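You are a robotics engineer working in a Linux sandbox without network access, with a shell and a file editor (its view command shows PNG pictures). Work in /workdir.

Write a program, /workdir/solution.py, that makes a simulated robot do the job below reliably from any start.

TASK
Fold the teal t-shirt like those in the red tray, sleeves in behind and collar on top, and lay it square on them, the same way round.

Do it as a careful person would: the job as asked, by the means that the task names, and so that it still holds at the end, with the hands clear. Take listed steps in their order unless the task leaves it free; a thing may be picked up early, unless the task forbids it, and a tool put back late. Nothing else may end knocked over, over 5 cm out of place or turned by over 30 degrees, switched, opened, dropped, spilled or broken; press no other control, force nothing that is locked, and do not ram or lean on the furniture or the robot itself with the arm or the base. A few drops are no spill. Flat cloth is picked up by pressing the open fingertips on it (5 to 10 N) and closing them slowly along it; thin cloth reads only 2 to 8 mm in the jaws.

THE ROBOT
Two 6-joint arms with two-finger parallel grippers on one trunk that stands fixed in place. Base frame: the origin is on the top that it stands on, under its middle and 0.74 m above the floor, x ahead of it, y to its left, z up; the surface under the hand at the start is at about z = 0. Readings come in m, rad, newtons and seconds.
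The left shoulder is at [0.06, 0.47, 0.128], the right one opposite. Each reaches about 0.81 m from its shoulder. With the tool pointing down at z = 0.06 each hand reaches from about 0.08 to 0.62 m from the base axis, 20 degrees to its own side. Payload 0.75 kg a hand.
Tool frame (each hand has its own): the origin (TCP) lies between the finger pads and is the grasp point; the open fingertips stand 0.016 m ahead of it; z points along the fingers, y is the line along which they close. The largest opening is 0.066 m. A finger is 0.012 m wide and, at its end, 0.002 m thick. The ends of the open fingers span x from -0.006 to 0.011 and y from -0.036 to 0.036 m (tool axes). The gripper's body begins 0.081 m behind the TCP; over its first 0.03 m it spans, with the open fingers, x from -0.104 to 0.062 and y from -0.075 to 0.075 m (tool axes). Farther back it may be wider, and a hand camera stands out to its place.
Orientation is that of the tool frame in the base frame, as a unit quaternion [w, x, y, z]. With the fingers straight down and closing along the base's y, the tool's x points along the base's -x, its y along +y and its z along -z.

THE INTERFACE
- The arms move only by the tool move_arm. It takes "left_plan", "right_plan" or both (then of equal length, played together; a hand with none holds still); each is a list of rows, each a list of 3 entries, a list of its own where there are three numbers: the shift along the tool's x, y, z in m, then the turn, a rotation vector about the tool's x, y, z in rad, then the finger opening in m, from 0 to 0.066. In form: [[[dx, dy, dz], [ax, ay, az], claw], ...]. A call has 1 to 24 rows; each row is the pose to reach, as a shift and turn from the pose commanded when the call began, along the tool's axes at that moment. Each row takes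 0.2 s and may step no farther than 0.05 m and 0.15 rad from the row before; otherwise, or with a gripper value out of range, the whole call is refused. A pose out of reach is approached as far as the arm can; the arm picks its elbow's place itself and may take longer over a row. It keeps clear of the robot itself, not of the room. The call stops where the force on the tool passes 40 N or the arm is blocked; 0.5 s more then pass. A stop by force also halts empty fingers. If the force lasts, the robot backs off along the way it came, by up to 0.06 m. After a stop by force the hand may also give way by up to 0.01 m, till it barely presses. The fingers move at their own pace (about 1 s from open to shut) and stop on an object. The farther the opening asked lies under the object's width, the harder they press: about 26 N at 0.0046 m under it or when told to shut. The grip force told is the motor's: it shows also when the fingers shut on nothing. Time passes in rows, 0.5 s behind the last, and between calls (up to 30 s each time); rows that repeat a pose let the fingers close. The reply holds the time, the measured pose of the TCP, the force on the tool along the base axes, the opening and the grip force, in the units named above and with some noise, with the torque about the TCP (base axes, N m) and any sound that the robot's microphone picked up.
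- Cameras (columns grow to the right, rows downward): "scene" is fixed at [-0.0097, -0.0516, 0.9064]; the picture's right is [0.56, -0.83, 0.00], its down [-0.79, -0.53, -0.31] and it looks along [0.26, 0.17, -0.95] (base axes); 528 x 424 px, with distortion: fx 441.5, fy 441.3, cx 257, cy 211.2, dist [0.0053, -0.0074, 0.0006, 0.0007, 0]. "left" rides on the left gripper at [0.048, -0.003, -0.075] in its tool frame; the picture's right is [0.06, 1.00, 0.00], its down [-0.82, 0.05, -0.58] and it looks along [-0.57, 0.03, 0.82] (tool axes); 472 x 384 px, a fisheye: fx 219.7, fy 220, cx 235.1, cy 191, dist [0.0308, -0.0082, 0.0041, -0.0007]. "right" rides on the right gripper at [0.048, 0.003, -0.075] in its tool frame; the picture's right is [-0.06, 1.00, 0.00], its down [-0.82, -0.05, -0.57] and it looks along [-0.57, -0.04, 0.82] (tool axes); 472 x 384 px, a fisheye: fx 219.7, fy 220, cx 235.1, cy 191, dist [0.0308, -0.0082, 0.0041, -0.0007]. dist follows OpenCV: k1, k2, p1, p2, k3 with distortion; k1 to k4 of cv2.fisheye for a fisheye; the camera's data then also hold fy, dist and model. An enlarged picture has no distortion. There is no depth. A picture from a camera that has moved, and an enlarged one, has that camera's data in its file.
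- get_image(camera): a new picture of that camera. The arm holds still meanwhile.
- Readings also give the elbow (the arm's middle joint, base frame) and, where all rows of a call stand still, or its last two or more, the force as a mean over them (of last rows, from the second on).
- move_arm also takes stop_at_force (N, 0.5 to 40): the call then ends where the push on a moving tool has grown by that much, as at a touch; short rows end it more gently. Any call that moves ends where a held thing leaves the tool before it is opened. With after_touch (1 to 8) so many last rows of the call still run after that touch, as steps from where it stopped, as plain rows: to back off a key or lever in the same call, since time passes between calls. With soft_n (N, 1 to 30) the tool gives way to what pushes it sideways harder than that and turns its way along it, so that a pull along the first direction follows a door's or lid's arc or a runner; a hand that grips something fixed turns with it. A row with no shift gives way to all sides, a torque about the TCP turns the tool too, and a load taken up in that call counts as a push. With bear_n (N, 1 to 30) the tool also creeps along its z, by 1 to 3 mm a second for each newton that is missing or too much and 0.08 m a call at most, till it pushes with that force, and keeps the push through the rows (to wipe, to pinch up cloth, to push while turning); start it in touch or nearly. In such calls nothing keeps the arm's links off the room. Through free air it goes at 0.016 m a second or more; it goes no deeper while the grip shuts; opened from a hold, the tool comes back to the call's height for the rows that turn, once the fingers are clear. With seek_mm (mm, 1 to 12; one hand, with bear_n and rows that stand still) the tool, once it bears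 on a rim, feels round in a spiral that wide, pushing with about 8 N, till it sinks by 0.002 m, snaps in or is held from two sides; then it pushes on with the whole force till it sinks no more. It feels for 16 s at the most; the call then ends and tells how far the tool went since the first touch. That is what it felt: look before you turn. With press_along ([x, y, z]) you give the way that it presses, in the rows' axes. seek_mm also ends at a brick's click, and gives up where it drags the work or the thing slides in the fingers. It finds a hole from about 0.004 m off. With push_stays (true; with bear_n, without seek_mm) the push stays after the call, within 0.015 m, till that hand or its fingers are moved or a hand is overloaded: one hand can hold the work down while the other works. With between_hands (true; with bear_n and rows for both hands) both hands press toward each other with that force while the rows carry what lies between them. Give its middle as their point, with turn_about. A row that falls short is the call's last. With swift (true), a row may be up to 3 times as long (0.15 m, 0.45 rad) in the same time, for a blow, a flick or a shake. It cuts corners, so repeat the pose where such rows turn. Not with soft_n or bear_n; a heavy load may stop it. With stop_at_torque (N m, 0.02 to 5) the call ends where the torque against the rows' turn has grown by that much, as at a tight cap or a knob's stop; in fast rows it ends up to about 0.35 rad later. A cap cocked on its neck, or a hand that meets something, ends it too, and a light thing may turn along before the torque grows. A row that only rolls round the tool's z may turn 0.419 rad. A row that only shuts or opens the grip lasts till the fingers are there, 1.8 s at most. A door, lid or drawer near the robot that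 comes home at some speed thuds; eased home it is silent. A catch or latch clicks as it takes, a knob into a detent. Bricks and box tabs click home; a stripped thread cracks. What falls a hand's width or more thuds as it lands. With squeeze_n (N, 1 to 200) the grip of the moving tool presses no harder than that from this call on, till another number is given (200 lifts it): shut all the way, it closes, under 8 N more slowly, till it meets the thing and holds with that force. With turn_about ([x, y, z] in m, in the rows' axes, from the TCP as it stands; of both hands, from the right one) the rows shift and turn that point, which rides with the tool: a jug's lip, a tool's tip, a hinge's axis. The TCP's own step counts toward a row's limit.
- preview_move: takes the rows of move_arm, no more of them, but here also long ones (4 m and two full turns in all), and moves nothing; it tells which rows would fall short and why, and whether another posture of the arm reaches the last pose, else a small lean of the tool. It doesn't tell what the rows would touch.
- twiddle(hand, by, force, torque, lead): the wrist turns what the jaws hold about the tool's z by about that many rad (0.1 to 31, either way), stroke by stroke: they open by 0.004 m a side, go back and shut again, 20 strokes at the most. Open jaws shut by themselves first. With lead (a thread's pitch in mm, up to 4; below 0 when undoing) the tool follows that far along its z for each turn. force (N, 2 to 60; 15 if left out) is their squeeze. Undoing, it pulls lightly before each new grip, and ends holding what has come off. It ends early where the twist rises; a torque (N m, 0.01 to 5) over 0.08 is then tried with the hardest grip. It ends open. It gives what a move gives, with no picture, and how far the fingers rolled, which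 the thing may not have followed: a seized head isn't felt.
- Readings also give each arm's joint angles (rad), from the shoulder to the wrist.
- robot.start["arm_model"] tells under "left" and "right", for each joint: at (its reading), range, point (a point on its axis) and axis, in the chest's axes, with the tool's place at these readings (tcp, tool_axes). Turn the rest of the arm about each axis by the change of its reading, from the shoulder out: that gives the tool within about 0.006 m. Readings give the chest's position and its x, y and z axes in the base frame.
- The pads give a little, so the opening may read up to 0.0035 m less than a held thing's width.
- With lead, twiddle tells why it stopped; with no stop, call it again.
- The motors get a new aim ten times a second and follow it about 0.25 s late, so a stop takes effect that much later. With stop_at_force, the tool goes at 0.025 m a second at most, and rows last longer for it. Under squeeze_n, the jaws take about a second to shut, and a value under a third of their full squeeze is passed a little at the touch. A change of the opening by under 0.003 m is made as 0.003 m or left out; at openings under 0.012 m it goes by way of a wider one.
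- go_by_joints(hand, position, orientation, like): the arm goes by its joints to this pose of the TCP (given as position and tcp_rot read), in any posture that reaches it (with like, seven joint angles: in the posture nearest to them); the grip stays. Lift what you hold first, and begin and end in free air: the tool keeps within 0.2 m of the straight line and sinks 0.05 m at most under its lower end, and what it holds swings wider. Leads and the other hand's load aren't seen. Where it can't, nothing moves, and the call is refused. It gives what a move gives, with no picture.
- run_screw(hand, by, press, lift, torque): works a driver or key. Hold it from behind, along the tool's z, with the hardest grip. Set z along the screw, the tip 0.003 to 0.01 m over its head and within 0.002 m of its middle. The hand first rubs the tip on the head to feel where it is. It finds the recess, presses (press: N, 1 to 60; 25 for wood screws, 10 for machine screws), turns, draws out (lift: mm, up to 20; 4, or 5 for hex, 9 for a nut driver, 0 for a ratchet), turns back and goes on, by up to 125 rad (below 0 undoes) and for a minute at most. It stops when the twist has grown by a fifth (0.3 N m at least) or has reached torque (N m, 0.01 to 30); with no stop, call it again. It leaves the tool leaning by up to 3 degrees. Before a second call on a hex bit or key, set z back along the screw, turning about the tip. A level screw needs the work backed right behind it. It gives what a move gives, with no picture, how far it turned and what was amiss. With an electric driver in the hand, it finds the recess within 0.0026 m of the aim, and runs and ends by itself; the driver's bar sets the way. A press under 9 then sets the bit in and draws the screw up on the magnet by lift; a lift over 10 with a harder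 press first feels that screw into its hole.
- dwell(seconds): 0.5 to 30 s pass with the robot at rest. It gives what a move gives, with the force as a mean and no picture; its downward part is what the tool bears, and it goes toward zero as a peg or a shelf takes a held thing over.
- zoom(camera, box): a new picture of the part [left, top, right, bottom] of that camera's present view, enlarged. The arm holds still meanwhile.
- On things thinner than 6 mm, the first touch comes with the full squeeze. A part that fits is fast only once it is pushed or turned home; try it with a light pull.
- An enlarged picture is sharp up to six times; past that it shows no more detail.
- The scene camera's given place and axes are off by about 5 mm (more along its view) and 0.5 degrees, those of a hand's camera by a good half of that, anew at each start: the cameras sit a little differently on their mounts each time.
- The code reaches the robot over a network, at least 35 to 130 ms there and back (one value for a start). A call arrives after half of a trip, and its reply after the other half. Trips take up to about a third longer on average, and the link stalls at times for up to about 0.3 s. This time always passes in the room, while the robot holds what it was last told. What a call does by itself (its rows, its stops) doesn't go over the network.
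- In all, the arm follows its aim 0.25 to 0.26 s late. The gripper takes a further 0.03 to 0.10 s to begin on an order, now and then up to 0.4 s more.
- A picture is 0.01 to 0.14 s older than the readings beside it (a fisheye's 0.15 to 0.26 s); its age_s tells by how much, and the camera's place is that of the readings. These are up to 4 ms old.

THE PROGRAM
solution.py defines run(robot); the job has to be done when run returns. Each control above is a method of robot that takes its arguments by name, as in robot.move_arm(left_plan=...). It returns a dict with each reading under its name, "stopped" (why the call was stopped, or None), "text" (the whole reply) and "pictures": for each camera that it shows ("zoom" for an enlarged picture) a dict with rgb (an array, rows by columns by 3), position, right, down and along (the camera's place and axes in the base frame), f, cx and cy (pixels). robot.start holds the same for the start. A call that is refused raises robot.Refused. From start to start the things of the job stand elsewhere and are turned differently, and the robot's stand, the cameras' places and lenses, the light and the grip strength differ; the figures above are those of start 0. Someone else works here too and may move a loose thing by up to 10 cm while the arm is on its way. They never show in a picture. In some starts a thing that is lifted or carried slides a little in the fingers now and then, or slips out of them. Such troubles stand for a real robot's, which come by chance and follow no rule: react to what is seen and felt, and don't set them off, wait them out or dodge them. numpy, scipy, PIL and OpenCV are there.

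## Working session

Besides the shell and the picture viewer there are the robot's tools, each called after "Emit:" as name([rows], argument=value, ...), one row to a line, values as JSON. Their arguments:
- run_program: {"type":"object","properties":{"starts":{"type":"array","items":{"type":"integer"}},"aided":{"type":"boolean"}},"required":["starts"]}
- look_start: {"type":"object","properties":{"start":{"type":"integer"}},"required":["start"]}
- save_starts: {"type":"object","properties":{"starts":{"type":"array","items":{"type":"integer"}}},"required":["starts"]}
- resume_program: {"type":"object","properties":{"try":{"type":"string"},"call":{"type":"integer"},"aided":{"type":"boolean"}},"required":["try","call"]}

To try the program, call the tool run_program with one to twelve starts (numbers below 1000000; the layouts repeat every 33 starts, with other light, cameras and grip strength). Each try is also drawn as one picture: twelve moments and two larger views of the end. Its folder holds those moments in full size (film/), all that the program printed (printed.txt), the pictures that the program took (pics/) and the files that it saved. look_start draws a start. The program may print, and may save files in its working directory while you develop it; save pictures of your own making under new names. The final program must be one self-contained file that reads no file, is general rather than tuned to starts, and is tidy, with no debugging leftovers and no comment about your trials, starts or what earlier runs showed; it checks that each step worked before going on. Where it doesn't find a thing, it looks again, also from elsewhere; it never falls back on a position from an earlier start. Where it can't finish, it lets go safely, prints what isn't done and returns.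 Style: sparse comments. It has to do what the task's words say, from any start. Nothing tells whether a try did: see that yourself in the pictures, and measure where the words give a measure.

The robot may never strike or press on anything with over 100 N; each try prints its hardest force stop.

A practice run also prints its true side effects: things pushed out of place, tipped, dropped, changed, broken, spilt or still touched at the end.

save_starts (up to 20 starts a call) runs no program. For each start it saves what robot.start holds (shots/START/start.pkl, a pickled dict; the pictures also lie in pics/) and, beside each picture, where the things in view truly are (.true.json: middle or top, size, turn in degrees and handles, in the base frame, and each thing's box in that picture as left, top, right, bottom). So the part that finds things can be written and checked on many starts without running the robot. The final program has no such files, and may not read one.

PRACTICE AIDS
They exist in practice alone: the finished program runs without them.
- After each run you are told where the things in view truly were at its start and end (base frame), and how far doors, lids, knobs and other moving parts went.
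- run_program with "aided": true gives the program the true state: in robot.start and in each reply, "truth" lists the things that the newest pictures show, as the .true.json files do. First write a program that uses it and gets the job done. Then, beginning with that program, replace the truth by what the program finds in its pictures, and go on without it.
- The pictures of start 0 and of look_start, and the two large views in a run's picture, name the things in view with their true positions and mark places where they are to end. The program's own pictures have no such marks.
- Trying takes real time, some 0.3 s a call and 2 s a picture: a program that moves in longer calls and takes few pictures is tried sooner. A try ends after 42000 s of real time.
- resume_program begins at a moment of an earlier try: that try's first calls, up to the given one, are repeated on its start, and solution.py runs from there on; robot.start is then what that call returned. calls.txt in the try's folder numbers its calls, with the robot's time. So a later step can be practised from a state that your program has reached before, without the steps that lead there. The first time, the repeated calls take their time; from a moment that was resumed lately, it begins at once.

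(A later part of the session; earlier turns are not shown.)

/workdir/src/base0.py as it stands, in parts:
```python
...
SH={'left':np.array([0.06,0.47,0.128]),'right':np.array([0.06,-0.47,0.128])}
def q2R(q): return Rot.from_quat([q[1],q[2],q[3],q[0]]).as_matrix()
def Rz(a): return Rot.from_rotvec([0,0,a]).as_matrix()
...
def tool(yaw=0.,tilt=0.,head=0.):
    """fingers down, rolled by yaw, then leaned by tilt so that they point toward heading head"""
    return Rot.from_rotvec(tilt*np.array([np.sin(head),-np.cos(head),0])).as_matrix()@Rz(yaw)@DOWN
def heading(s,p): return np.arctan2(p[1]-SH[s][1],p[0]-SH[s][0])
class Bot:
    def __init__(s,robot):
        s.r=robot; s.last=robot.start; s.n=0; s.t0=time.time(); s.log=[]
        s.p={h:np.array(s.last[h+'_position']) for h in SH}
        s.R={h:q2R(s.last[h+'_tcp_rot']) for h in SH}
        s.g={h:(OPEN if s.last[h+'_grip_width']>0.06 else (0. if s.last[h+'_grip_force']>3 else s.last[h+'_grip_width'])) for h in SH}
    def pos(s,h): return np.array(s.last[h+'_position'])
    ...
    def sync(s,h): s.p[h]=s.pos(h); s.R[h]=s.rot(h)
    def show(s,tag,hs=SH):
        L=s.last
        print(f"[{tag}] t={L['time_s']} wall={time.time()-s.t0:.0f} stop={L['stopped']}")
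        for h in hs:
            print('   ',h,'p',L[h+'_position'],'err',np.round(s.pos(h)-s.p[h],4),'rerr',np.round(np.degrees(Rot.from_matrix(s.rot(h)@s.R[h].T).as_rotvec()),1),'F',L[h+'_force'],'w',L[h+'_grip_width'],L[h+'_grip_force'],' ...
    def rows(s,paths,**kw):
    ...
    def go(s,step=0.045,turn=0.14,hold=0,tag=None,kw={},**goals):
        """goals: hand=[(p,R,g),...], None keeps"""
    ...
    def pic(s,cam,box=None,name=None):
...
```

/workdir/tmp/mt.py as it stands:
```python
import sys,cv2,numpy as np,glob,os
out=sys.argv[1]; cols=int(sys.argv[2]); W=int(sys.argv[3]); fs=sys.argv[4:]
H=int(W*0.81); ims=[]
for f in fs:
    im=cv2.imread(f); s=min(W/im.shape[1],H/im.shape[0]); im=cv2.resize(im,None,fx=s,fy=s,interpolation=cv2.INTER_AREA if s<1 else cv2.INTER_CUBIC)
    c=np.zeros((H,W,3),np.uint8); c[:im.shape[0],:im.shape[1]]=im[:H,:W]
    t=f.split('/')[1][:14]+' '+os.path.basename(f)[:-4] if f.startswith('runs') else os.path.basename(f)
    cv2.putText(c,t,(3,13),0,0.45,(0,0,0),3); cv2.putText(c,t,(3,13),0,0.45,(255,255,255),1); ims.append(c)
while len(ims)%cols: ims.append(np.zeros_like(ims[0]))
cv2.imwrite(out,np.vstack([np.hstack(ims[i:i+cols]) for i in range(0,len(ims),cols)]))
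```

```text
pic 4 scene (344, 134, 444, 234) (425, 528, 3) wall=28 [{'name': 'teal t-shirt', 'centre': [0.374, -0.125, 0.032], 'corners': [[0.312, -0.014, 0.008], [0.27, -0.094, 0.002], [0.457, -0.214, 0.003], [0.481, -0.162, 0.004]], 'top_z': 0.111, 'own_corners': [[0.452, -0.11, 0.001], [0.381, -0.127, 0.001], [0.313, -0.033, 0.001], [0.438, -0.194, 0.001]], 'lies_open': 0.2, 'neck': [0.288, -0.113, 0.005]}]
pic 5 right None (384, 472, 3) wall=29 [{'name': 'teal t-shirt', 'centre': [0.374, -0.125, 0.032], 'corners': [[0.312, -0.014, 0.008], [0.27, -0.094, 0.002], [0.457, -0.214, 0.003], [0.481, -0.162, 0.004]], 'top_z': 0.111, 'own_corners': [[0.452, -0.11, 0.001], [0.381, -0.127, 0.001], [0.313, -0.033, 0.001], [0.438, -0.194, 0.001]], 'lies_open': 0.2, 'neck': [0.288, -0.113, 0.005]}]
[back 3cm] t=11.6 wall=31 stop=None
    right p [0.3531, -0.2717, 0.0442] err [-0.0069 -0.0017  0.0162] rerr [0.2 0.2 0.1] F [3.6, 2.8, -2.1] w 0.04 0.1 q [0.593, -0.021, 0.0, 2.325, 0.007, 0.44, -0.003]
abs 1798457120.990826

start 20: the program ran to its end; ended at 11 s after 11 calls; force stops 0; side effects: none; picture: runs/005_start20/film.png
truly, at the start (base frame, m): teal t-shirt middle [0.332, -0.044, 0.032], its own corners (two of the hem, then the upper outer ends) [[0.411, -0.039, 0.001], [0.339, -0.048, 0.001], [0.282, 0.054, 0.001], [0.388, -0.121, 0.001]], the middle of its top edge [0.248, -0.023, 0.005], 21% lying open; folded yellow t-shirt middle [0.414, 0.298, 0.035], turned 117.0 degrees; folded white t-shirt middle [0.418, 0.299, 0.014], turned 114.0 degrees; red linen tray middle [0.418, 0.297, 0.007], turned 115.0 degrees
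truly, at the end (base frame, m): teal t-shirt middle [0.332, -0.044, 0.032], its own corners (two of the hem, then the upper outer ends) [[0.411, -0.039, 0.001], [0.339, -0.048, 0.001], [0.282, 0.054, 0.001], [0.388, -0.121, 0.001]], the middle of its top edge [0.248, -0.023, 0.005], 21% lying open; folded yellow t-shirt middle [0.414, 0.298, 0.035], turned 117.0 degrees; folded white t-shirt middle [0.418, 0.299, 0.014], turned 114.0 degrees; red linen tray middle [0.418, 0.297, 0.007], turned 115.0 degrees
, -0.044, 0.032], 'corners': [[0.283, 0.073, 0.008], [0.232, -0.001, 0.002], [0.404, -0.143, 0.003], [0.434, -0.094, 0.004]], 'top_z': 0.111, 'own_corners': [[0.411, -0.039, 0.001], [0.339, -0.048, 0.001], [0.282, 0.054, 0.001], [0.388, -0.121, 0.001]], 'lies_open': 0.21, 'neck': [0.248, -0.023, 0.005]}]
[near] t=7.4 wall=21 stop=None
    left p [0.2521, 0.5211, 0.2986] err [ 0.0021  0.0011 -0.0014] rerr [-1.  -0.1  0.1] F [2.1, 0.5, 2.4] w 0.066 0.1 q [-0.276, -0.496, 0.0, 1.803, 0.017, 1.838, -0.271]
    right p [0.3574, -0.2725, 0.0507] err [-0.0026 -0.0025  0.0007] rerr [ 0.   0.3 -0.2] F [-2.2, -1.4, 0.8] w 0.04 0.0 q [0.585, -0.026, 0.0, 2.304, 0.007, 0.469, -0.005]
[near2] t=8.2 wall=23 stop=None
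    right p [0.3623, -0.269, 0.0335] err [0.0023 0.001  0.0055] rerr [ 0.5 -0.4 -0.2] F [1.9, 0.4, 1.6] w 0.04 0.0 q [0.586, 0.031, 0.0, 2.313, 0.005, 0.387, -0.002]
[bear] t=10.0 wall=27 stop=None
    right p [0.3635, -0.2676, 0.0216] err [ 0.0035  0.0024 -0.0064] rerr [ 0.3 -0.1 -0.2] F [-0.4, -0.3, 2.4] w 0.04 0.1 q [0.586, 0.07, 0.0, 2.316, 0.003, 0.353, 0.0]
.4]
right_mean force: [0.21, -0.05, 2.01]
right_wrist_torque: [-0.07, 0.13, 0.01]
right_grip_width: 0.04
right_grip_force: 0.1
right_joint angles: [0.586, 0.07, 0.0, 2.316, 0.003, 0.353, 0.0]
right_elbow: [0.1269, -0.4259, 0.4231]
right joints allow a turn about the tool's z of: [2.967, -2.967]
chest position: [0.0001, 0.0001, 0.1282]
chest axes: [[1.0, 0.0, 0.0], [0.0, 1.0, 0.0], [0.0, 0.0, 1.0]]
pic 4 scene (354, 131, 454, 231) (425, 528, 3) wall=28 [{'name': 'teal t-shirt', 'centre': [0.332, -0.044, 0.032], 'corners': [[0.283, 0.073, 0.008], [0.232, -0.001, 0.002], [0.404, -0.143, 0.003], [0.434, -0.094, 0.004]], 'top_z': 0.111, 'own_corners': [[0.411, -0.039, 0.001], [0.339, -0.048, 0.001], [0.282, 0.054, 0.001], [0.388, -0.121, 0.001]], 'lies_open': 0.21, 'neck': [0.248, -0.023, 0.005]}]
pic 5 right None (384, 472, 3) wall=30 [{'name': 'teal t-shirt', 'centre': [0.332, -0.044, 0.032], 'corners': [[0.283, 0.073, 0.008], [0.232, -0.001, 0.002], [0.404, -0.143, 0.003], [0.434, -0.094, 0.004]], 'top_z': 0.111, 'own_corners': [[0.411, -0.039, 0.001], [0.339, -0.048, 0.001], [0.282, 0.054, 0.001], [0.388, -0.121, 0.001]], 'lies_open': 0.21, 'neck': [0.248, -0.023, 0.005]}]
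[back 3cm] t=11.4 wall=32 stop=None
    right p [0.3553, -0.2738, 0.0444] err [-0.0047 -0.0038  0.0164] rerr [ 0.1  0.1 -0.3] F [4.9, 2.5, -1.8] w 0.04 0.0 q [0.586, -0.019, 0.0, 2.321, -0.002, 0.44, 0.005]
abs 1798457120.3365607

start 26: the program ran to its end; ended at 11 s after 11 calls; force stops 0; side effects: none; picture: runs/005_start26/film.png
truly, at the start (base frame, m): teal t-shirt middle [0.283, -0.013, 0.032], its own corners (two of the hem, then the upper outer ends) [[0.361, -0.026, 0.001], [0.289, -0.018, 0.001], [0.256, 0.094, 0.001], [0.32, -0.1, 0.001]], the middle of its top edge [0.206, 0.027, 0.005], 21% lying open; folded yellow t-shirt middle [0.308, 0.33, 0.035], turned 119.0 degrees; folded white t-shirt middle [0.312, 0.331, 0.014], turned 116.0 degrees; red linen tray middle [0.312, 0.328, 0.007], turned 118.0 degrees
truly, at the end (base frame, m): teal t-shirt middle [0.283, -0.013, 0.032], its own corners (two of the hem, then the upper outer ends) [[0.361, -0.026, 0.001], [0.289, -0.018, 0.001], [0.256, 0.094, 0.001], [0.32, -0.1, 0.001]], the middle of its top edge [0.206, 0.027, 0.005], 21% lying open; folded yellow t-shirt middle [0.308, 0.33, 0.035], turned 119.0 degrees; folded white t-shirt middle [0.312, 0.331, 0.014], turned 116.0 degrees; red linen tray middle [0.312, 0.328, 0.007], turned 118.0 degrees
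[0.283, -0.013, 0.032], 'corners': [[0.262, 0.112, 0.008], [0.196, 0.051, 0.002], [0.331, -0.126, 0.003], [0.37, -0.085, 0.004]], 'top_z': 0.111, 'own_corners': [[0.361, -0.026, 0.001], [0.289, -0.018, 0.001], [0.256, 0.094, 0.001], [0.32, -0.1, 0.001]], 'lies_open': 0.21, 'neck': [0.206, 0.027, 0.005]}]
[near] t=7.0 wall=23 stop=None
    left p [0.2472, 0.5234, 0.2939] err [-0.0028  0.0034 -0.0061] rerr [-1.1  0.1  0.2] F [1.6, -0.5, -0.9] w 0.066 0.1 q [-0.298, -0.51, 0.0, 1.829, 0.019, 1.831, -0.29]
    right p [0.3577, -0.2724, 0.0498] err [-0.0023 -0.0024 -0.0002] rerr [ 0.1  0.6 -0.1] F [-2.9, -1.6, -0.1] w 0.0399 0.0 q [0.581, -0.023, 0.0, 2.302, 0.017, 0.469, -0.019]
[near2] t=7.7 wall=25 stop=None
    right p [0.3617, -0.2697, 0.0332] err [0.0017 0.0003 0.0052] rerr [ 0.5 -0.3 -0. ] F [0.1, 0.4, 1.8] w 0.0399 0.0 q [0.583, 0.028, 0.0, 2.316, 0.017, 0.387, -0.019]
[bear] t=9.5 wall=30 stop=None
    right p [0.3632, -0.2684, 0.0216] err [ 0.0032  0.0016 -0.0064] rerr [ 0.5 -0.1 -0.2] F [-1.9, -0.3, 2.7] w 0.0399 0.2 q [0.583, 0.068, 0.0, 2.318, 0.019, 0.351, -0.019]
7]
right_mean force: [-0.4, -0.24, 2.09]
right_wrist_torque: [-0.09, 0.13, 0.03]
right_grip_width: 0.0399
right_grip_force: 0.2
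right_joint angles: [0.583, 0.068, 0.0, 2.318, 0.019, 0.351, -0.019]
right_elbow: [0.1259, -0.426, 0.4231]
right joints allow a turn about the tool's z of: [2.967, -2.967]
chest position: [0.0, 0.0001, 0.128]
chest axes: [[1.0, 0.0, 0.0], [0.0, 1.0, 0.0], [0.0, 0.0, 1.0]]
pic 4 scene (405, 285, 505, 385) (425, 528, 3) wall=31 [{'name': 'teal t-shirt', 'centre': [0.283, -0.013, 0.032], 'corners': [[0.262, 0.112, 0.008], [0.196, 0.051, 0.002], [0.331, -0.126, 0.003], [0.37, -0.085, 0.004]], 'top_z': 0.111, 'own_corners': [[0.361, -0.026, 0.001], [0.289, -0.018, 0.001], [0.256, 0.094, 0.001], [0.32, -0.1, 0.001]], 'lies_open': 0.21, 'neck': [0.206, 0.027, 0.005]}]
pic 5 right None (384, 472, 3) wall=33 [{'name': 'teal t-shirt', 'centre': [0.283, -0.013, 0.032], 'corners': [[0.262, 0.112, 0.008], [0.196, 0.051, 0.002], [0.331, -0.126, 0.003], [0.37, -0.085, 0.004]], 'top_z': 0.111, 'own_corners': [[0.361, -0.026, 0.001], [0.289, -0.018, 0.001], [0.256, 0.094, 0.001], [0.32, -0.1, 0.001]], 'lies_open': 0.21, 'neck': [0.206, 0.027, 0.005]}]
[back 3cm] t=10.6 wall=35 stop=None
    right p [0.354, -0.274, 0.0444] err [-0.006  -0.004   0.0164] rerr [ 0.4  0.1 -0. ] F [3.3, 1.6, -2.2] w 0.0399 0.0 q [0.583, -0.023, 0.0, 2.328, 0.019, 0.436, -0.019]
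abs 1798457090.7144697
```

```bash
cd /workdir; grep -H abs runs/*/printed.txt
```

```text
runs/005_start0/printed.txt:abs 1798457055.9574137 2
runs/005_start0/printed.txt:abs 1798457095.1927953
runs/005_start15/printed.txt:abs 1798457091.630738 2
runs/005_start15/printed.txt:abs 1798457122.7604272
runs/005_start16/printed.txt:abs 1798457089.6942434 2
runs/005_start16/printed.txt:abs 1798457120.990826
runs/005_start20/printed.txt:abs 1798457088.1108851 2
runs/005_start20/printed.txt:abs 1798457120.3365607
runs/005_start23/printed.txt:abs 1798457056.0005972 2
runs/005_start23/printed.txt:abs 1798457091.5796273
runs/005_start26/printed.txt:abs 1798457056.001131 2
runs/005_start26/printed.txt:abs 1798457090.7144697
runs/005_start28/printed.txt:abs 1798457092.7558239 2
runs/005_start28/printed.txt:abs 1798457123.6721988
runs/005_start31/printed.txt:abs 1798457056.5135522 2
runs/005_start31/printed.txt:abs 1798457091.844511
runs/005_start4/printed.txt:abs 1798457057.555294 2
runs/005_start4/printed.txt:abs 1798457093.2984297
runs/005_start7/printed.txt:abs 1798457056.0047238 2
runs/005_start7/printed.txt:abs 1798457093.2786987
runs/005_start8/printed.txt:abs 1798457093.8411896 2
runs/005_start8/printed.txt:abs 1798457123.3115733
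runs/005_start9/printed.txt:abs 1798457089.352774 2
runs/005_start9/printed.txt:abs 1798457120.6424408
```

```bash
cd /workdir; ls runs/005_start0/pics; F=""; for s in 0 15 31 9 23 28; do P=runs/005_start$s/pics; F="$F $(ls $P/*.png | grep -v 000_ | head -4 | tr '\n' ' ')"; done; python3 tmp/mt.py tmp/v.png 4 400 $F
```

```text
000_left.json
000_left.png
000_right.json
000_right.png
000_scene.json
000_scene.png
002_scene.json
002_scene.png
003_zoom.json
003_zoom.png
005_right.json
005_right.png
010_zoom.json
010_zoom.png
011_left.json
011_left.png
```

View /workdir/tmp/v.png

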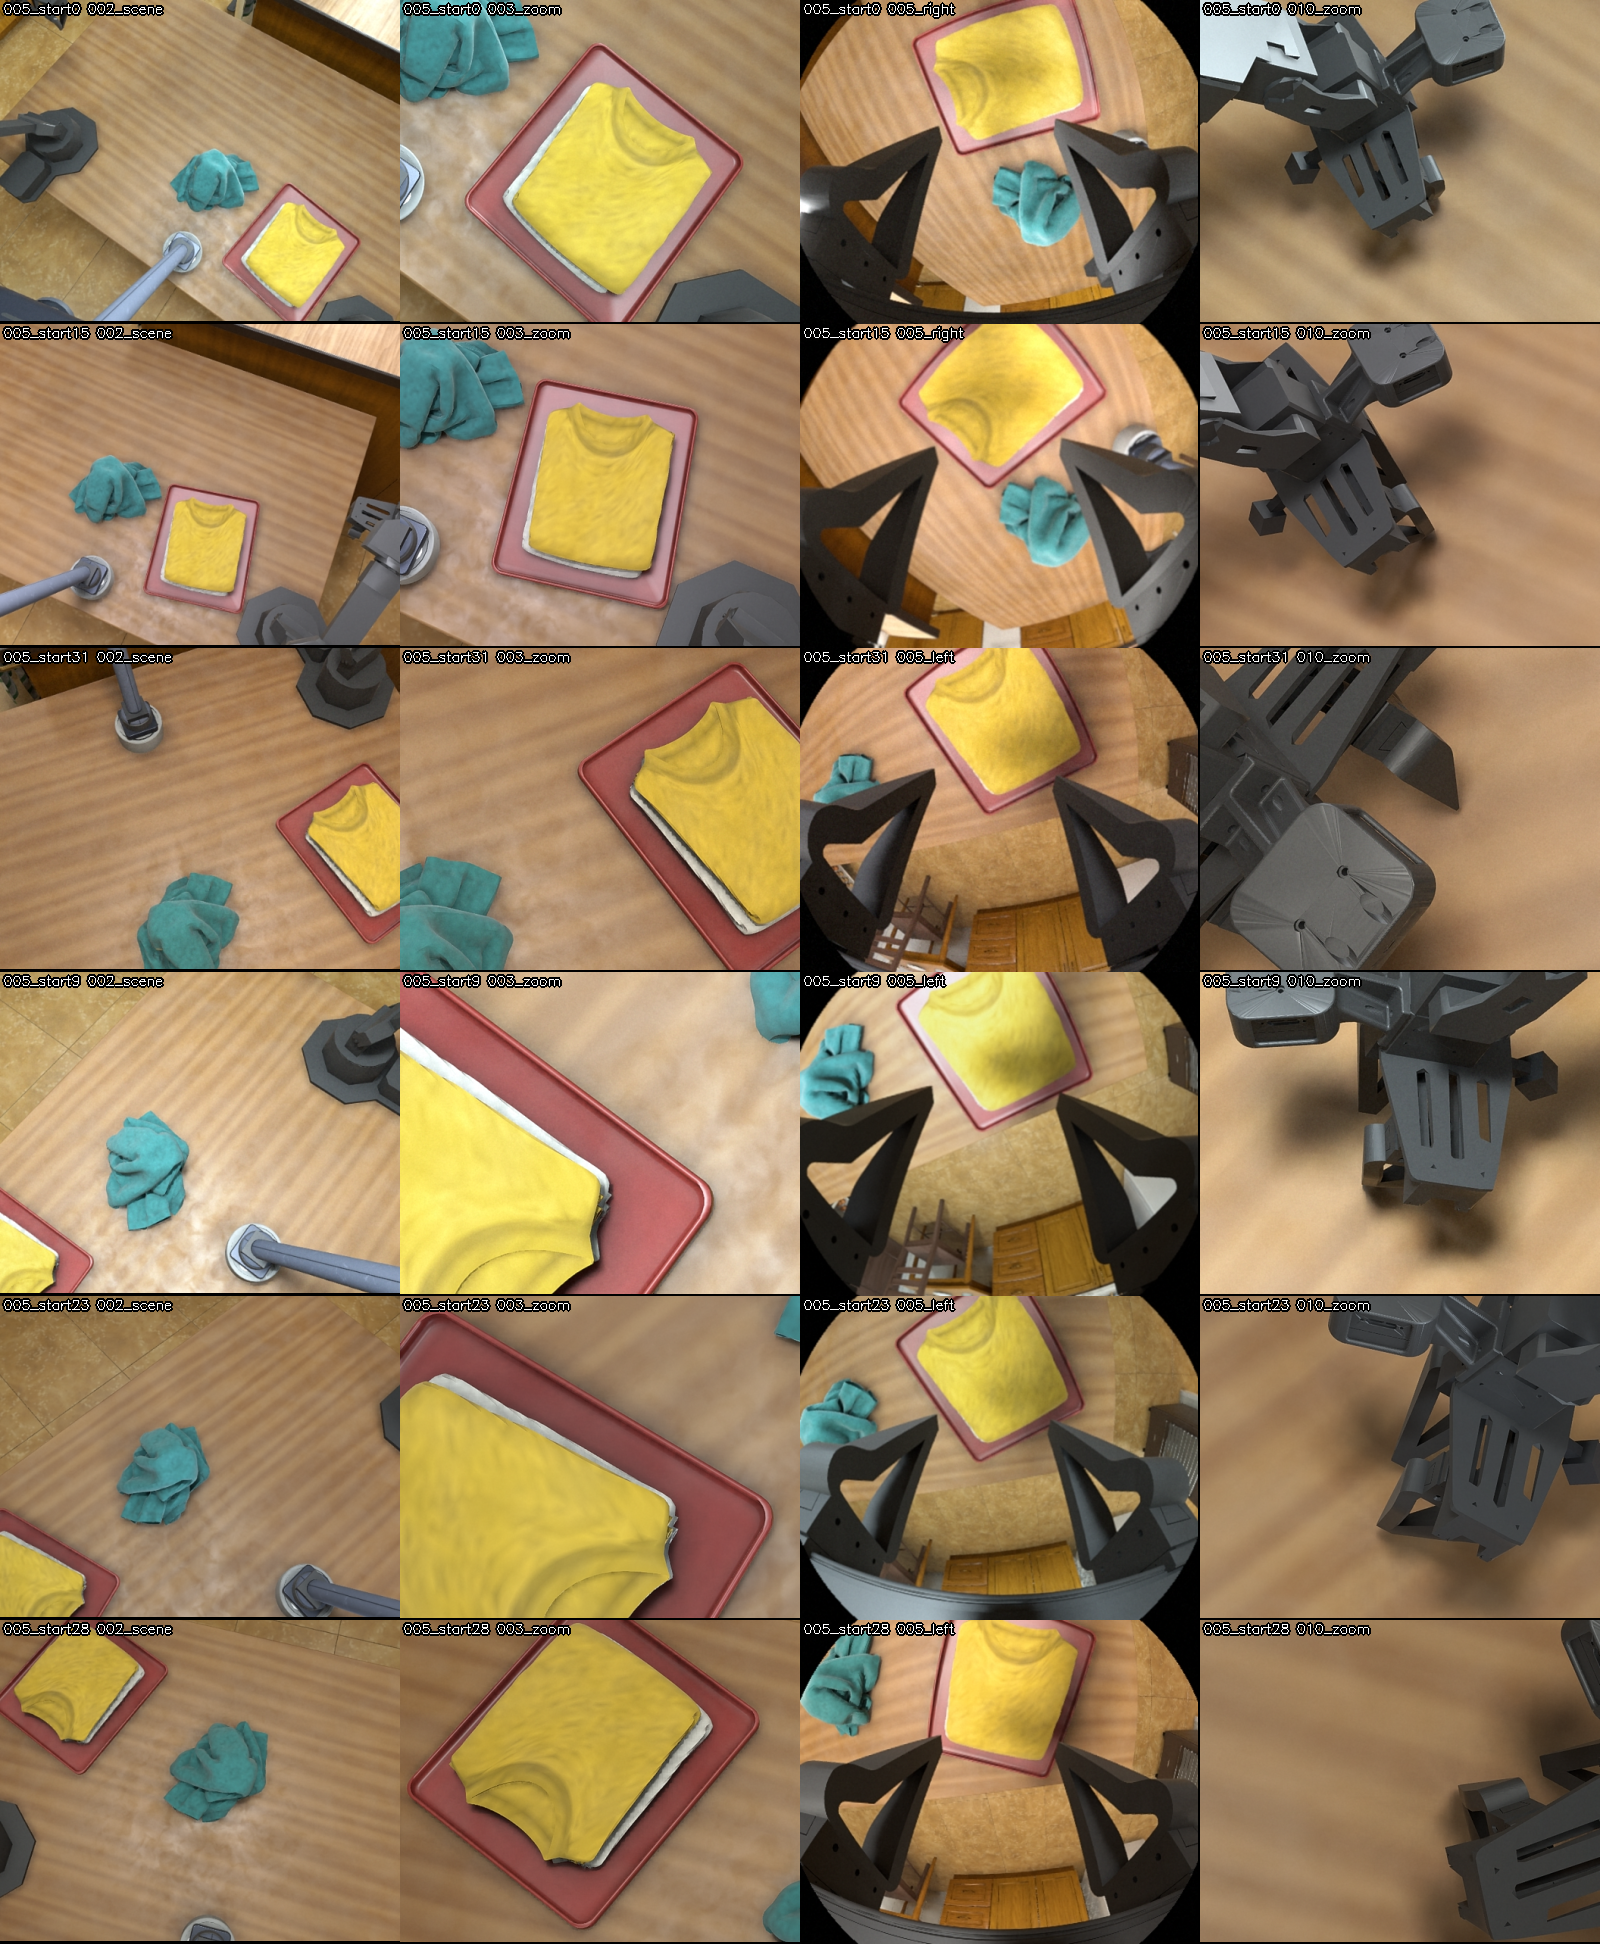

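```bash
cd /workdir; cat >> src/base0.py <<'E'
L1,L2,L3=0.3059,0.3,0.2
def ik(h,p,R):
    w=np.asarray(p)-L3*R[:,2]-SH[h]
    hd=np.arctan2(w[1],w[0]); r=np.hypot(w[0],w[1]); d=np.hypot(r,w[2])
    if d>L1+L2-1e-3: return None
    a=np.arctan2(w[2],r)+np.arccos((L1*L1+d*d-L2*L2)/(2*L1*d))
    el=np.arctan2(w[2]-L1*np.sin(a),r-L1*np.cos(a))
    F=Rz(hd)@Rot.from_rotvec([0,-el,0]).as_matrix()
    M=F.T@R@np.array([[0,0,-1.],[0,1,0],[1,0,0]]).T
    q4,q5,q6=Rot.from_matrix(M).as_euler('XYX')
    q2=np.pi/2-a-0.1974
    return np.array([hd,q2,np.pi/2-el-q2,q4,q5,q6,d])
def auto(h,p,yaw,tmin=0.):
    hd=heading(h,p)
    for t in np.arange(tmin,2.0,0.02):
        R=tool(yaw,t,hd); q=ik(h,p,R)
        if q is not None and q[6]<0.575 and q[4]<1.95: return R
    return tool(yaw,np.pi/2+np.arctan2(p[2]-0.128,np.hypot(*(np.array(p)-SH[h])[:2])),hd)
def proj(c,P):
    d=np.asarray(P)-c['position']; z=d@c['along']
    return np.stack([c['cx']+c['f']*(d@c['right'])/z,c['cy']+c['f']*(d@c['down'])/z],-1)
import builtins
_log=[None]
def print(*a):
    if _log[0] is None: _log[0]=open('log.txt','w')
    builtins.print(*a,file=_log[0],flush=True)
E
cat > tmp/a.py <<'E'
import sys; sys.path.insert(0,'src')
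from base0 import *
from builtins import print
for f in ['r004_right','r006_scene']:
    r=pickle.load(open(f'runs/004_start1/{f}.pkl','rb'))
    for h in SH: print(h,np.round(ik(h,r[h+'_position'],q2R(r[h+'_tcp_rot'])),3),r[h+'_joint angles'])
r=pickle.load(open('runs/004_start1/r002_scene.pkl','rb')); c=r['pictures']['zoom']; T=r['truth'][0]
im=cv2.resize(c['rgb'][:,:,::-1],None,fx=2,fy=2,interpolation=cv2.INTER_CUBIC)
for i,p in enumerate(T['own_corners']+[T['neck']]):
    u=(proj(c,p)*2).astype(int); cv2.circle(im,tuple(u),5,(0,0,255),-1); cv2.putText(im,str(i),tuple(u),0,1,(0,0,255),2)
for p in T['corners']: cv2.circle(im,tuple((proj(c,p)*2).astype(int)),5,(255,0,0),-1)
cv2.imwrite('tmp/v.png',im)
E
python3 tmp/a.py
```

```text
Traceback (most recent call last):
  File "/workdir/tmp/a.py", line 6, in <module>
    for h in SH: print(h,np.round(ik(h,r[h+'_position'],q2R(r[h+'_tcp_rot'])),3),r[h+'_joint angles'])
                                       ~^^^^^^^^^^^^^^^
KeyError: 'left_position'
```

View /workdir/tmp/v.png

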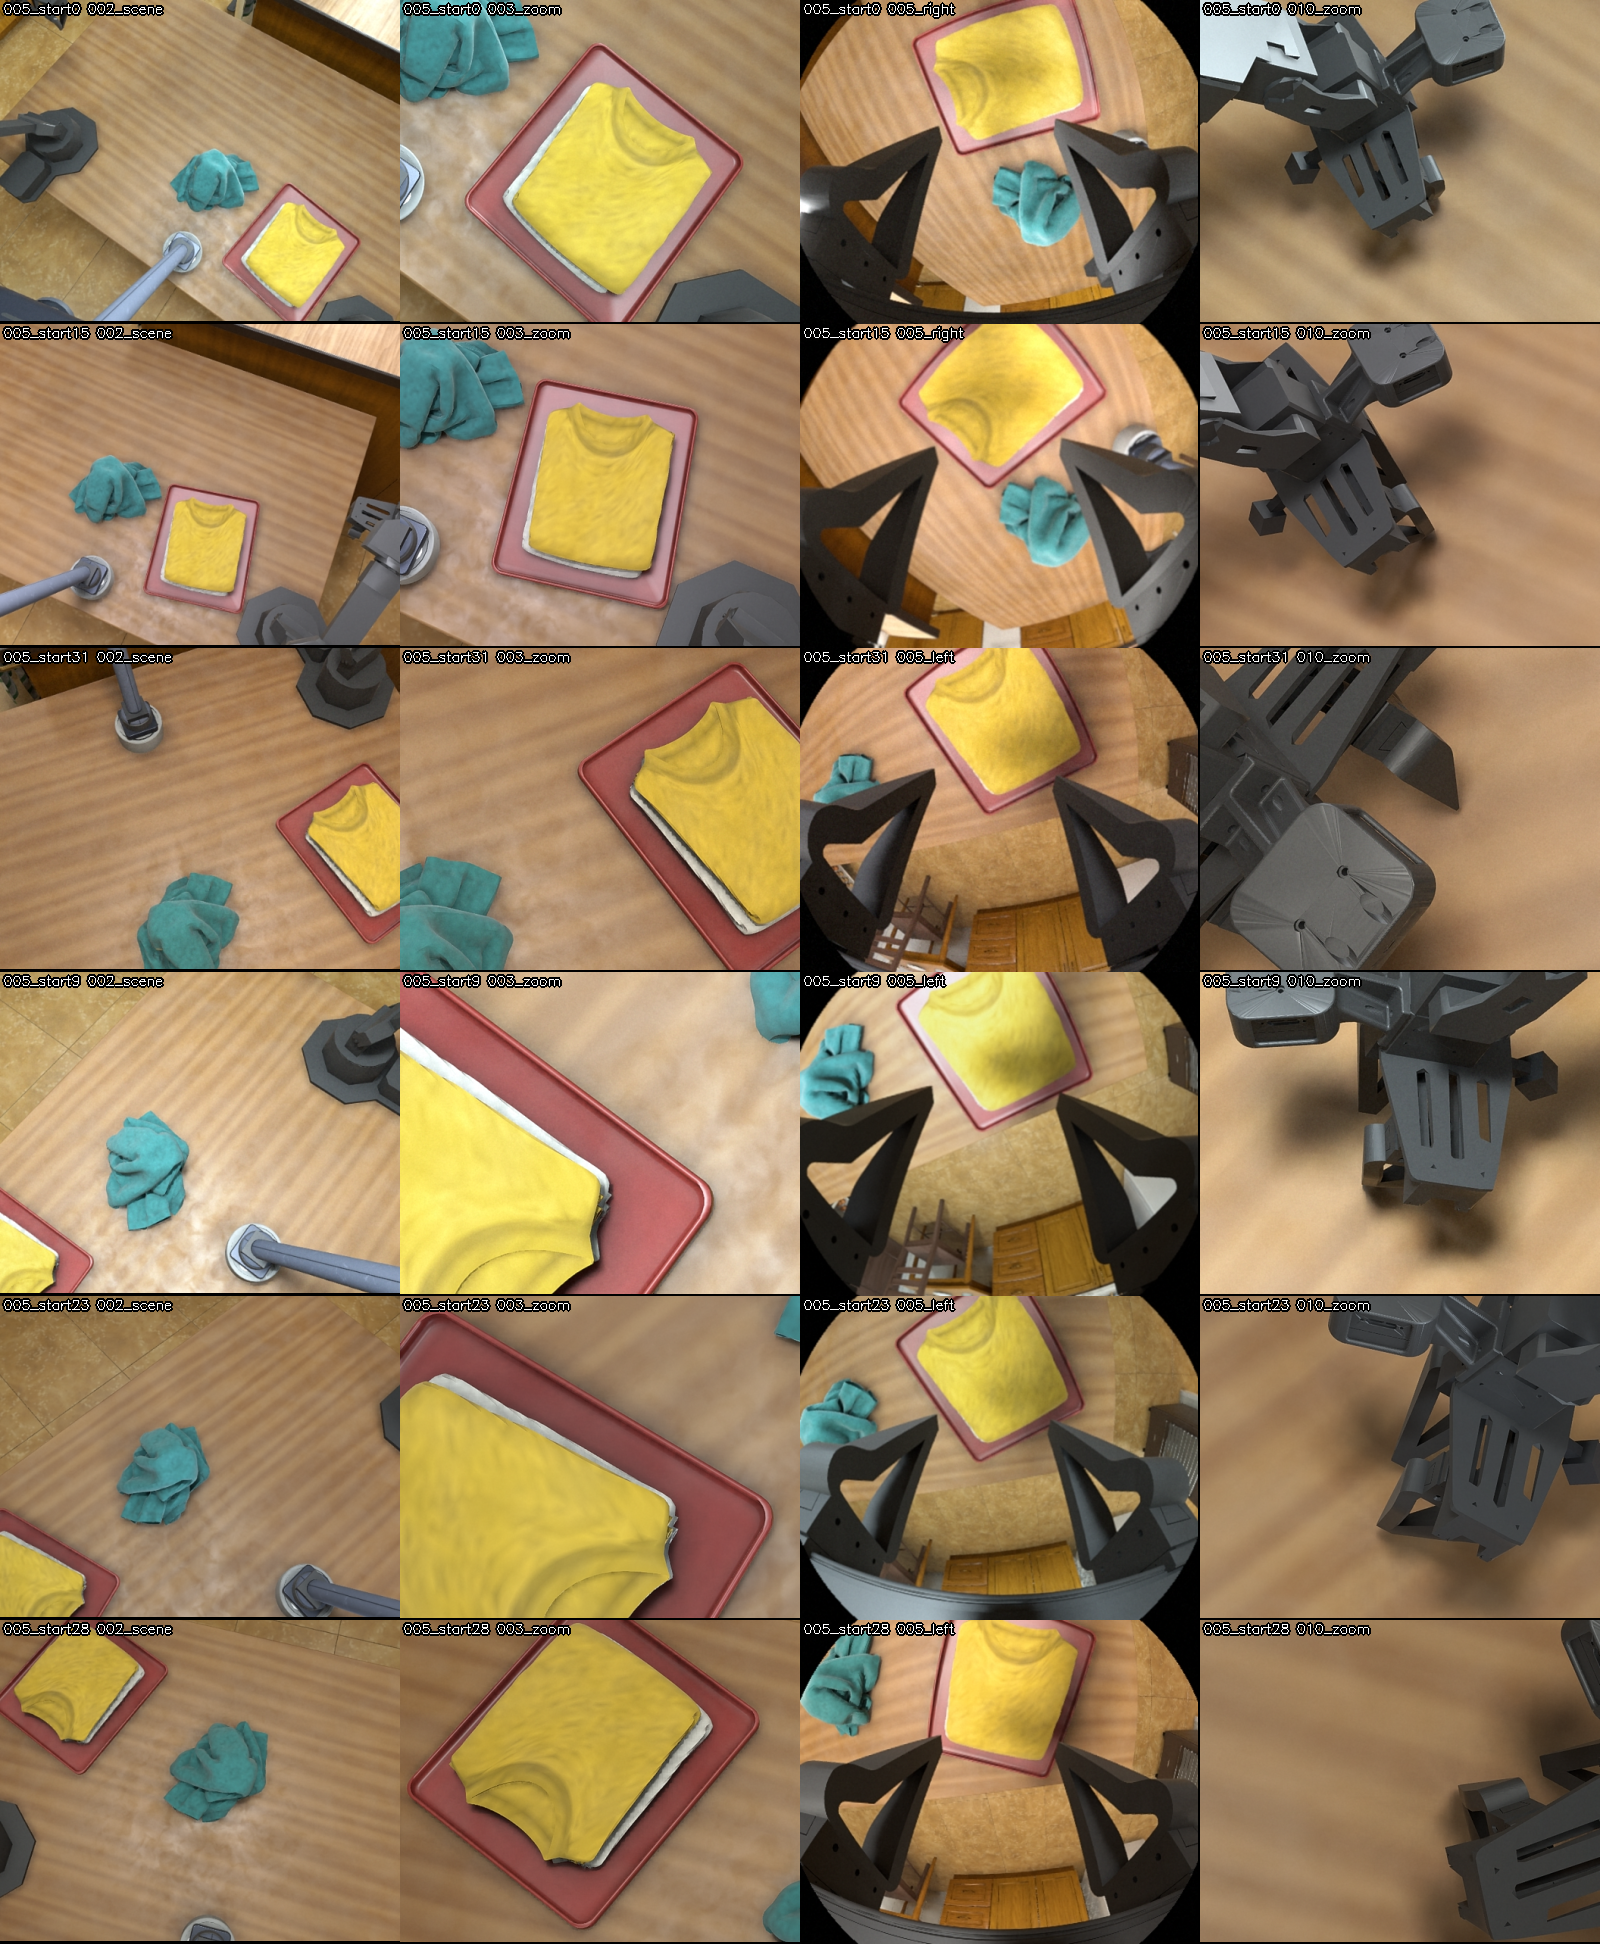

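```bash
cd /workdir; sed -i 's/        s.last=r\n        p=r/XX/' src/base0.py; python3 - <<'E'
s=open('src/base0.py').read()
s=s.replace("        s.last=r\n        p=r","        r=dict(r); r['readings']={k:v for k,v in s.last.items() if k not in('pictures','truth')}; s.truth=r.get('truth')\n        p=r")
open('src/base0.py','w').write(s)
E
cat > tmp/a.py <<'E'
import sys; sys.path.insert(0,'src')
from base0 import *
from builtins import print
r=pickle.load(open(f'shots/0/start.pkl','rb'))
for h in SH: print(h,np.round(ik(h,r[h+'_position'],q2R(r[h+'_tcp_rot'])),3),r[h+'_joint angles'])
p=[0.3263, 0.3032, 0.2992]; print(ik('left',p,tool(-np.pi/2,0.9,-np.pi/2)).round(3),[0.037, -0.307, 0.0, 1.909, 0.906, 1.52, -1.564])
r=pickle.load(open('runs/004_start1/r002_scene.pkl','rb')); print(r.keys(),r['text']); c=r['pictures']['zoom']; T=r['truth'][0]
im=cv2.resize(c['rgb'][:,:,::-1],None,fx=1.5,fy=1.5,interpolation=cv2.INTER_CUBIC)
for i,p in enumerate(T['own_corners']+[T['neck']]):
    u=(proj(c,p)*1.5).astype(int); cv2.circle(im,tuple(u),5,(0,0,255),-1); cv2.putText(im,str(i),tuple(u),0,1,(0,0,255),2)
for p in T['corners']: cv2.circle(im,tuple((proj(c,p)*1.5).astype(int)),5,(255,0,0),-1)
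cv2.imwrite('tmp/v1.png',im)
E
python3 tmp/a.py
```

```text
left [-0.398 -0.134  1.614 -3.139  1.466 -2.746  0.46 ] [0.398, -0.133, 0.0, 1.614, -0.002, 1.676, 0.394]
right [ 1.112  0.779  0.32  -3.139  1.086  2.033  0.605] [1.112, 0.782, 0.0, 0.319, 0.003, 2.054, 1.11]
[-0.038 -0.307  1.906  2.241  1.618  1.572  0.398] [0.037, -0.307, 0.0, 1.909, 0.906, 1.52, -1.564]
dict_keys(['stopped', 'text', '2.50 times; it has an f, cx and cy of its own', 'truth', 'pictures']) 2.50 times; it has an f, cx and cy of its own
```

View /workdir/tmp/v1.png

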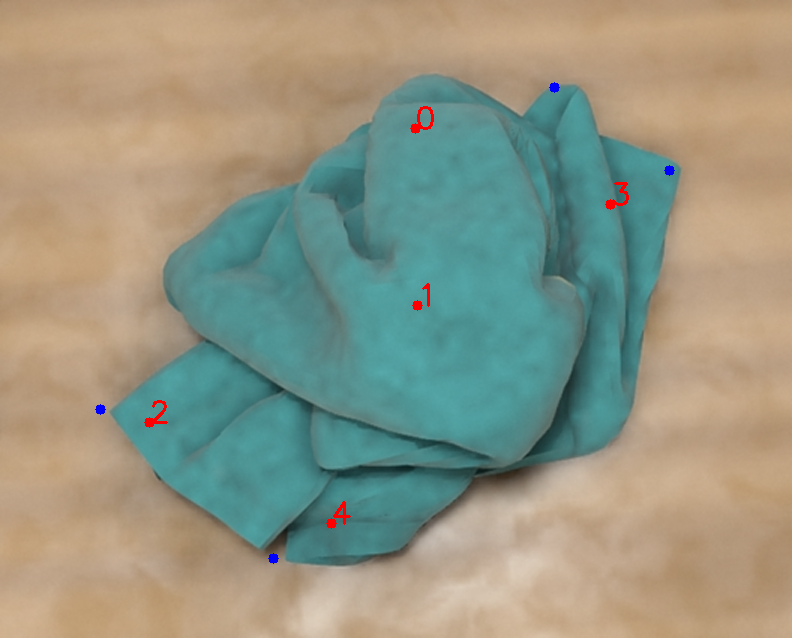

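```bash
cd /workdir; python3 - <<'E'
s=open('src/base0.py').read()
s=s.replace("np.array([[0,0,-1.],[0,1,0],[1,0,0]]).T","np.array([[0,0,1.],[0,1,0],[-1,0,0]]).T")
a=s.index("def auto("); b=s.index("def proj(")
s=s[:a]+'''TS=np.arange(0,2.2,0.01)
def mintilt(h,p,tmin=0.):
    d=np.asarray(p)-SH[h]; r=np.hypot(d[0],d[1])-L3*np.sin(TS); z=d[2]+L3*np.cos(TS); D=np.hypot(r,z)
    a=np.arctan2(z,r)+np.arccos(np.clip((L1*L1+D*D-L2*L2)/(2*L1*D),-1,1))
    el=np.arctan2(z-L1*np.sin(a),r-L1*np.cos(a))
    ok=(D<0.58)&(el+np.pi/2-TS<1.9)&(TS>=tmin-1e-9)
    return TS[np.argmax(ok)] if ok.any() else TS[np.argmin(D)]
def auto(h,p,yaw,tmin=0.): return tool(yaw,mintilt(h,p,tmin),heading(h,p))
def yaw_of(R):
    z=R[:,2]; ax=np.cross([0,0,-1.],z); s=np.linalg.norm(ax)
    Q=Rot.from_rotvec(-ax/max(s,1e-9)*np.arctan2(s,-z[2])).as_matrix()@R
    return np.arctan2(-Q[0,1],Q[1,1])
def fly(b,step=0.045,turn=0.14,hold=0,tag=None,kw={},**goals):
    """goals: hand=[(p,yaw,tmin,grip),...]"""
    goals={h:(g if isinstance(g,list) else [g]) for h,g in goals.items()}
    dense={}
    for h,gs in goals.items():
        cur=(b.p[h],yaw_of(b.R[h]),np.arccos(np.clip(-b.R[h][2,2],-1,1)),b.g[h]); out=[(b.p[h],b.R[h],b.g[h])]
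        E=(auto(h,cur[0],cur[1],cur[2])).T@b.R[h]; E=Rot.from_matrix(E).as_rotvec()
        for k,g in enumerate(gs):
            nx=tuple(c if v is None else (np.array(v,float) if j==0 else v) for j,(c,v) in enumerate(zip(cur,g)))
            for t in np.linspace(0,1,9)[1:]:
                p,y,tm=[c+(n-c)*t for c,n in zip(cur[:3],nx[:3])]
                R=auto(h,p,y,tm)
                if k==0: R=R@Rot.from_rotvec(E*(1-t)).as_matrix()
                out.append((p,R,nx[3]))
            cur=nx
        dense[h]=out
    N=len(out); cost=np.zeros(N-1)
    for h,o in dense.items():
        P=np.array([x[0] for x in o]); Rs=Rot.from_matrix(np.array([x[1] for x in o]))
        cost=np.maximum(cost,np.maximum(np.linalg.norm(np.diff(P,axis=0),axis=1)/step,(Rs[:-1].inv()*Rs[1:]).magnitude()/turn))
    S=np.r_[0,np.cumsum(cost+1e-6)]; n=int(np.ceil(S[-1])); u=np.linspace(0,S[-1],n+1)[1:].clip(0,S[-1])
    paths={}
    for h,o in dense.items():
        P=np.array([x[0] for x in o]); Rs=Slerp(S,Rot.from_matrix(np.array([x[1] for x in o])))(u).as_matrix()
        P=np.stack([np.interp(u,S,P[:,j]) for j in range(3)],1); I=np.searchsorted(S,u).clip(0,N-1)
        paths[h]=[(P[i],Rs[i],o[I[i]][2]) for i in range(n)]; paths[h]+=[paths[h][-1]]*hold
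    ok=b.rows(paths,**kw)
    if tag: b.show(tag,goals)
    return ok
'''+s[b:]
open('src/base0.py','w').write(s)
E
cat > exp/e3.py <<'E'
def wrapto(a,c): return c+(a-c+np.pi/2)%np.pi-np.pi/2
def run(robot):
    b=Bot(robot)
    T=robot.start['truth'][0]
    V={0.224:0,0.281:1,0.303:2,0.285:3,0.22:4,0.269:5}[T['centre'][0]]
    oc=np.array(T['own_corners']); co=np.array(T['corners'])
    d=co[1]-co[0]; d[2]=0; d/=np.linalg.norm(d); n=np.array([-d[1],d[0],0]); n*=np.sign(n@(np.array(T['centre'])-co[0]))
    A=oc[2]+0.018*d+0.008*n; B=oc[3]
    ya=np.arctan2(d[1],d[0])-np.pi/2; e=co[3]-co[2]; yb=np.arctan2(e[1],e[0])-np.pi/2
    ya=wrapto(ya,0); yb=wrapto(yb,0)
    print('V',V,A,B,ya,yb)
    up=lambda p,z:np.array([p[0],p[1],z])
    fly(b,left=[(up(A,0.15),ya,0.15,0.045),(up(A,0.03),ya,0.15,0.045)],right=[(up(B,0.15),yb,0.15,0.045),(up(B,0.03),yb,0.15,0.045)],tag='down')
    b.pic('left'); b.pic('right')
    if V%2==0:
        still=lambda g,n:{h:[(b.p[h],b.R[h],g)]*n for h in SH}
        b.rows({h:still(0.045,5)[h]+still(0.03,1)[h]+still(0.015,1)[h]+still(0,4)[h] for h in SH},bear_n=6); b.show('bear+shut')
        for h in SH: b.sync(h)
    else:
        b.go(left=(up(A,0.002),None,None),right=(up(B,0.002),None,None),step=0.015,tag='press')
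        b.go(left=(None,None,0.),right=(None,None,0.),tag='shut')
    b.pic('left'); b.pic('right')
    yc=-0.08; w=0.30; x=0.33; z=0.5
    P=lambda x,s,w,z:[x,yc+s*w/2,z]
    fly(b,left=[(up(A,0.15),None,None,0.),(P(x,1,w,z),0,0,0.)],right=[(up(B,0.15),None,None,0.),(P(x,-1,w,z),0,0,0.)],tag='lift')
    b.pic('scene')
    for w in np.arange(0.36,0.62,0.03):
        fly(b,left=(P(x,1,w,z),0,0,0.),right=(P(x,-1,w,z),0,0,0.),tag=f'w {w:.2f}')
        gap=np.linalg.norm(b.pos('left')-b.pos('right')); print('gap',gap,w-gap)
        if w-gap>0.025: break
    w=gap-0.005
    b.pic('scene'); b.pic('left'); b.pic('right')
    if V<2: way=[(0.56,0.47),(0.45,0.33),(0.13,0.04)]; kw={}; st=0.045
    elif V<4: way=[(0.15,0.47),(0.24,0.33),(0.52,0.04)]; kw={}; st=0.045
    else:
        fly(b,left=(P(0.2,1,w,z),0,0,0.),right=(P(0.2,-1,w,z),0,0,0.),tag='back')
        way=[(0.55,0.42),(0.4,0.2),(0.13,0.04)]; kw={'swift':True}; st=0.14
    fly(b,left=[(P(x,1,w,z),0,0,0.) for x,z in way],right=[(P(x,-1,w,z),0,0,0.) for x,z in way],step=st,turn=st*3,kw=kw,tag='laid')
    b.pic('scene')
    b.go(left=(None,None,0.04),right=(None,None,0.04))
    fly(b,left=[(up(b.p['left'],0.12),None,None,None),([0.25,0.45,0.25],0,0,None)],right=[(up(b.p['right'],0.12),None,None,None),([0.25,-0.52,0.25],0,0,None)],tag='park')
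    b.pic('scene'); b.pic('scene',(100,30,528,400))
E
cat src/base0.py exp/e3.py > solution.py; python3 tmp/a.py | head -3
cat > tmp/fake.py <<'E'
import sys,pickle,json,numpy as np,os
from scipy.spatial.transform import Rotation as Rot
class Refused(Exception): pass
class Fake:
    Refused=Refused
    def __init__(s,n):
        s.start=pickle.load(open(f'/workdir/shots/{n}/start.pkl','rb')); s.start['truth']=json.load(open(f'/workdir/shots/{n}/pics/000_scene.true.json'))['things']; s.r=dict(s.start)
    def move_arm(s,left_plan=None,right_plan=None,**kw):
        r=dict(s.r); k=3 if kw.get('swift') else 1
        for h,pl in (('left',left_plan),('right',right_plan)):
            if pl is None: continue
            assert 1<=len(pl)<=24
            q=r[h+'_tcp_rot']; R=Rot.from_quat(list(q[1:])+[q[0]]); p0=np.zeros(3); R0=Rot.identity()
            for d,a,g in pl:
                assert np.linalg.norm(np.array(d)-p0)<=0.05*k,(d,p0); assert (R0.inv()*Rot.from_rotvec(a)).magnitude()<=0.15*k; assert 0<=g<=0.066
                p0=np.array(d); R0=Rot.from_rotvec(a)
            r[h+'_position']=list(np.array(r[h+'_position'])+R.apply(p0)); q=(R*R0).as_quat(); r[h+'_tcp_rot']=[q[3],*q[:3]]; r[h+'_grip_width']=max(g,0.004); n=len(pl)
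        r['time_s']+=n*0.2+0.6; s.r=r; return r
    def get_image(s,camera): return {'stopped':None,'text':'','pictures':{camera:s.start['pictures'][camera]},'truth':s.start['truth']}
    def zoom(s,camera,box): return {'stopped':None,'text':'','pictures':{'zoom':s.start['pictures'][camera]},'truth':s.start['truth']}
if __name__=='__main__':
    sys.path.insert(0,'/workdir'); import solution
    os.makedirs('/tmp/fk',exist_ok=True); os.chdir('/tmp/fk')
    for n in sys.argv[1:]:
        f=Fake(int(n)); solution.run(f); print(n,'ok',f.r['time_s'])
E
python3 tmp/fake.py 1 2 14 18 21 30
```

```text
left [-0.398 -0.134  1.614  0.003  1.676 -0.396  0.46 ] [0.398, -0.133, 0.0, 1.614, -0.002, 1.676, 0.394]
right [1.112 0.779 0.32  0.003 2.055 1.109 0.605] [1.112, 0.782, 0.0, 0.319, 0.003, 2.054, 1.11]
[-0.038 -0.307  1.906 -0.901  1.523  1.569  0.398] [0.037, -0.307, 0.0, 1.909, 0.906, 1.52, -1.564]
1 ok 24.200000000000006
2 ok 23.000000000000007
14 ok 23.20000000000001
18 ok 22.40000000000001
21 ok 22.200000000000006
30 ok 21.600000000000005
```

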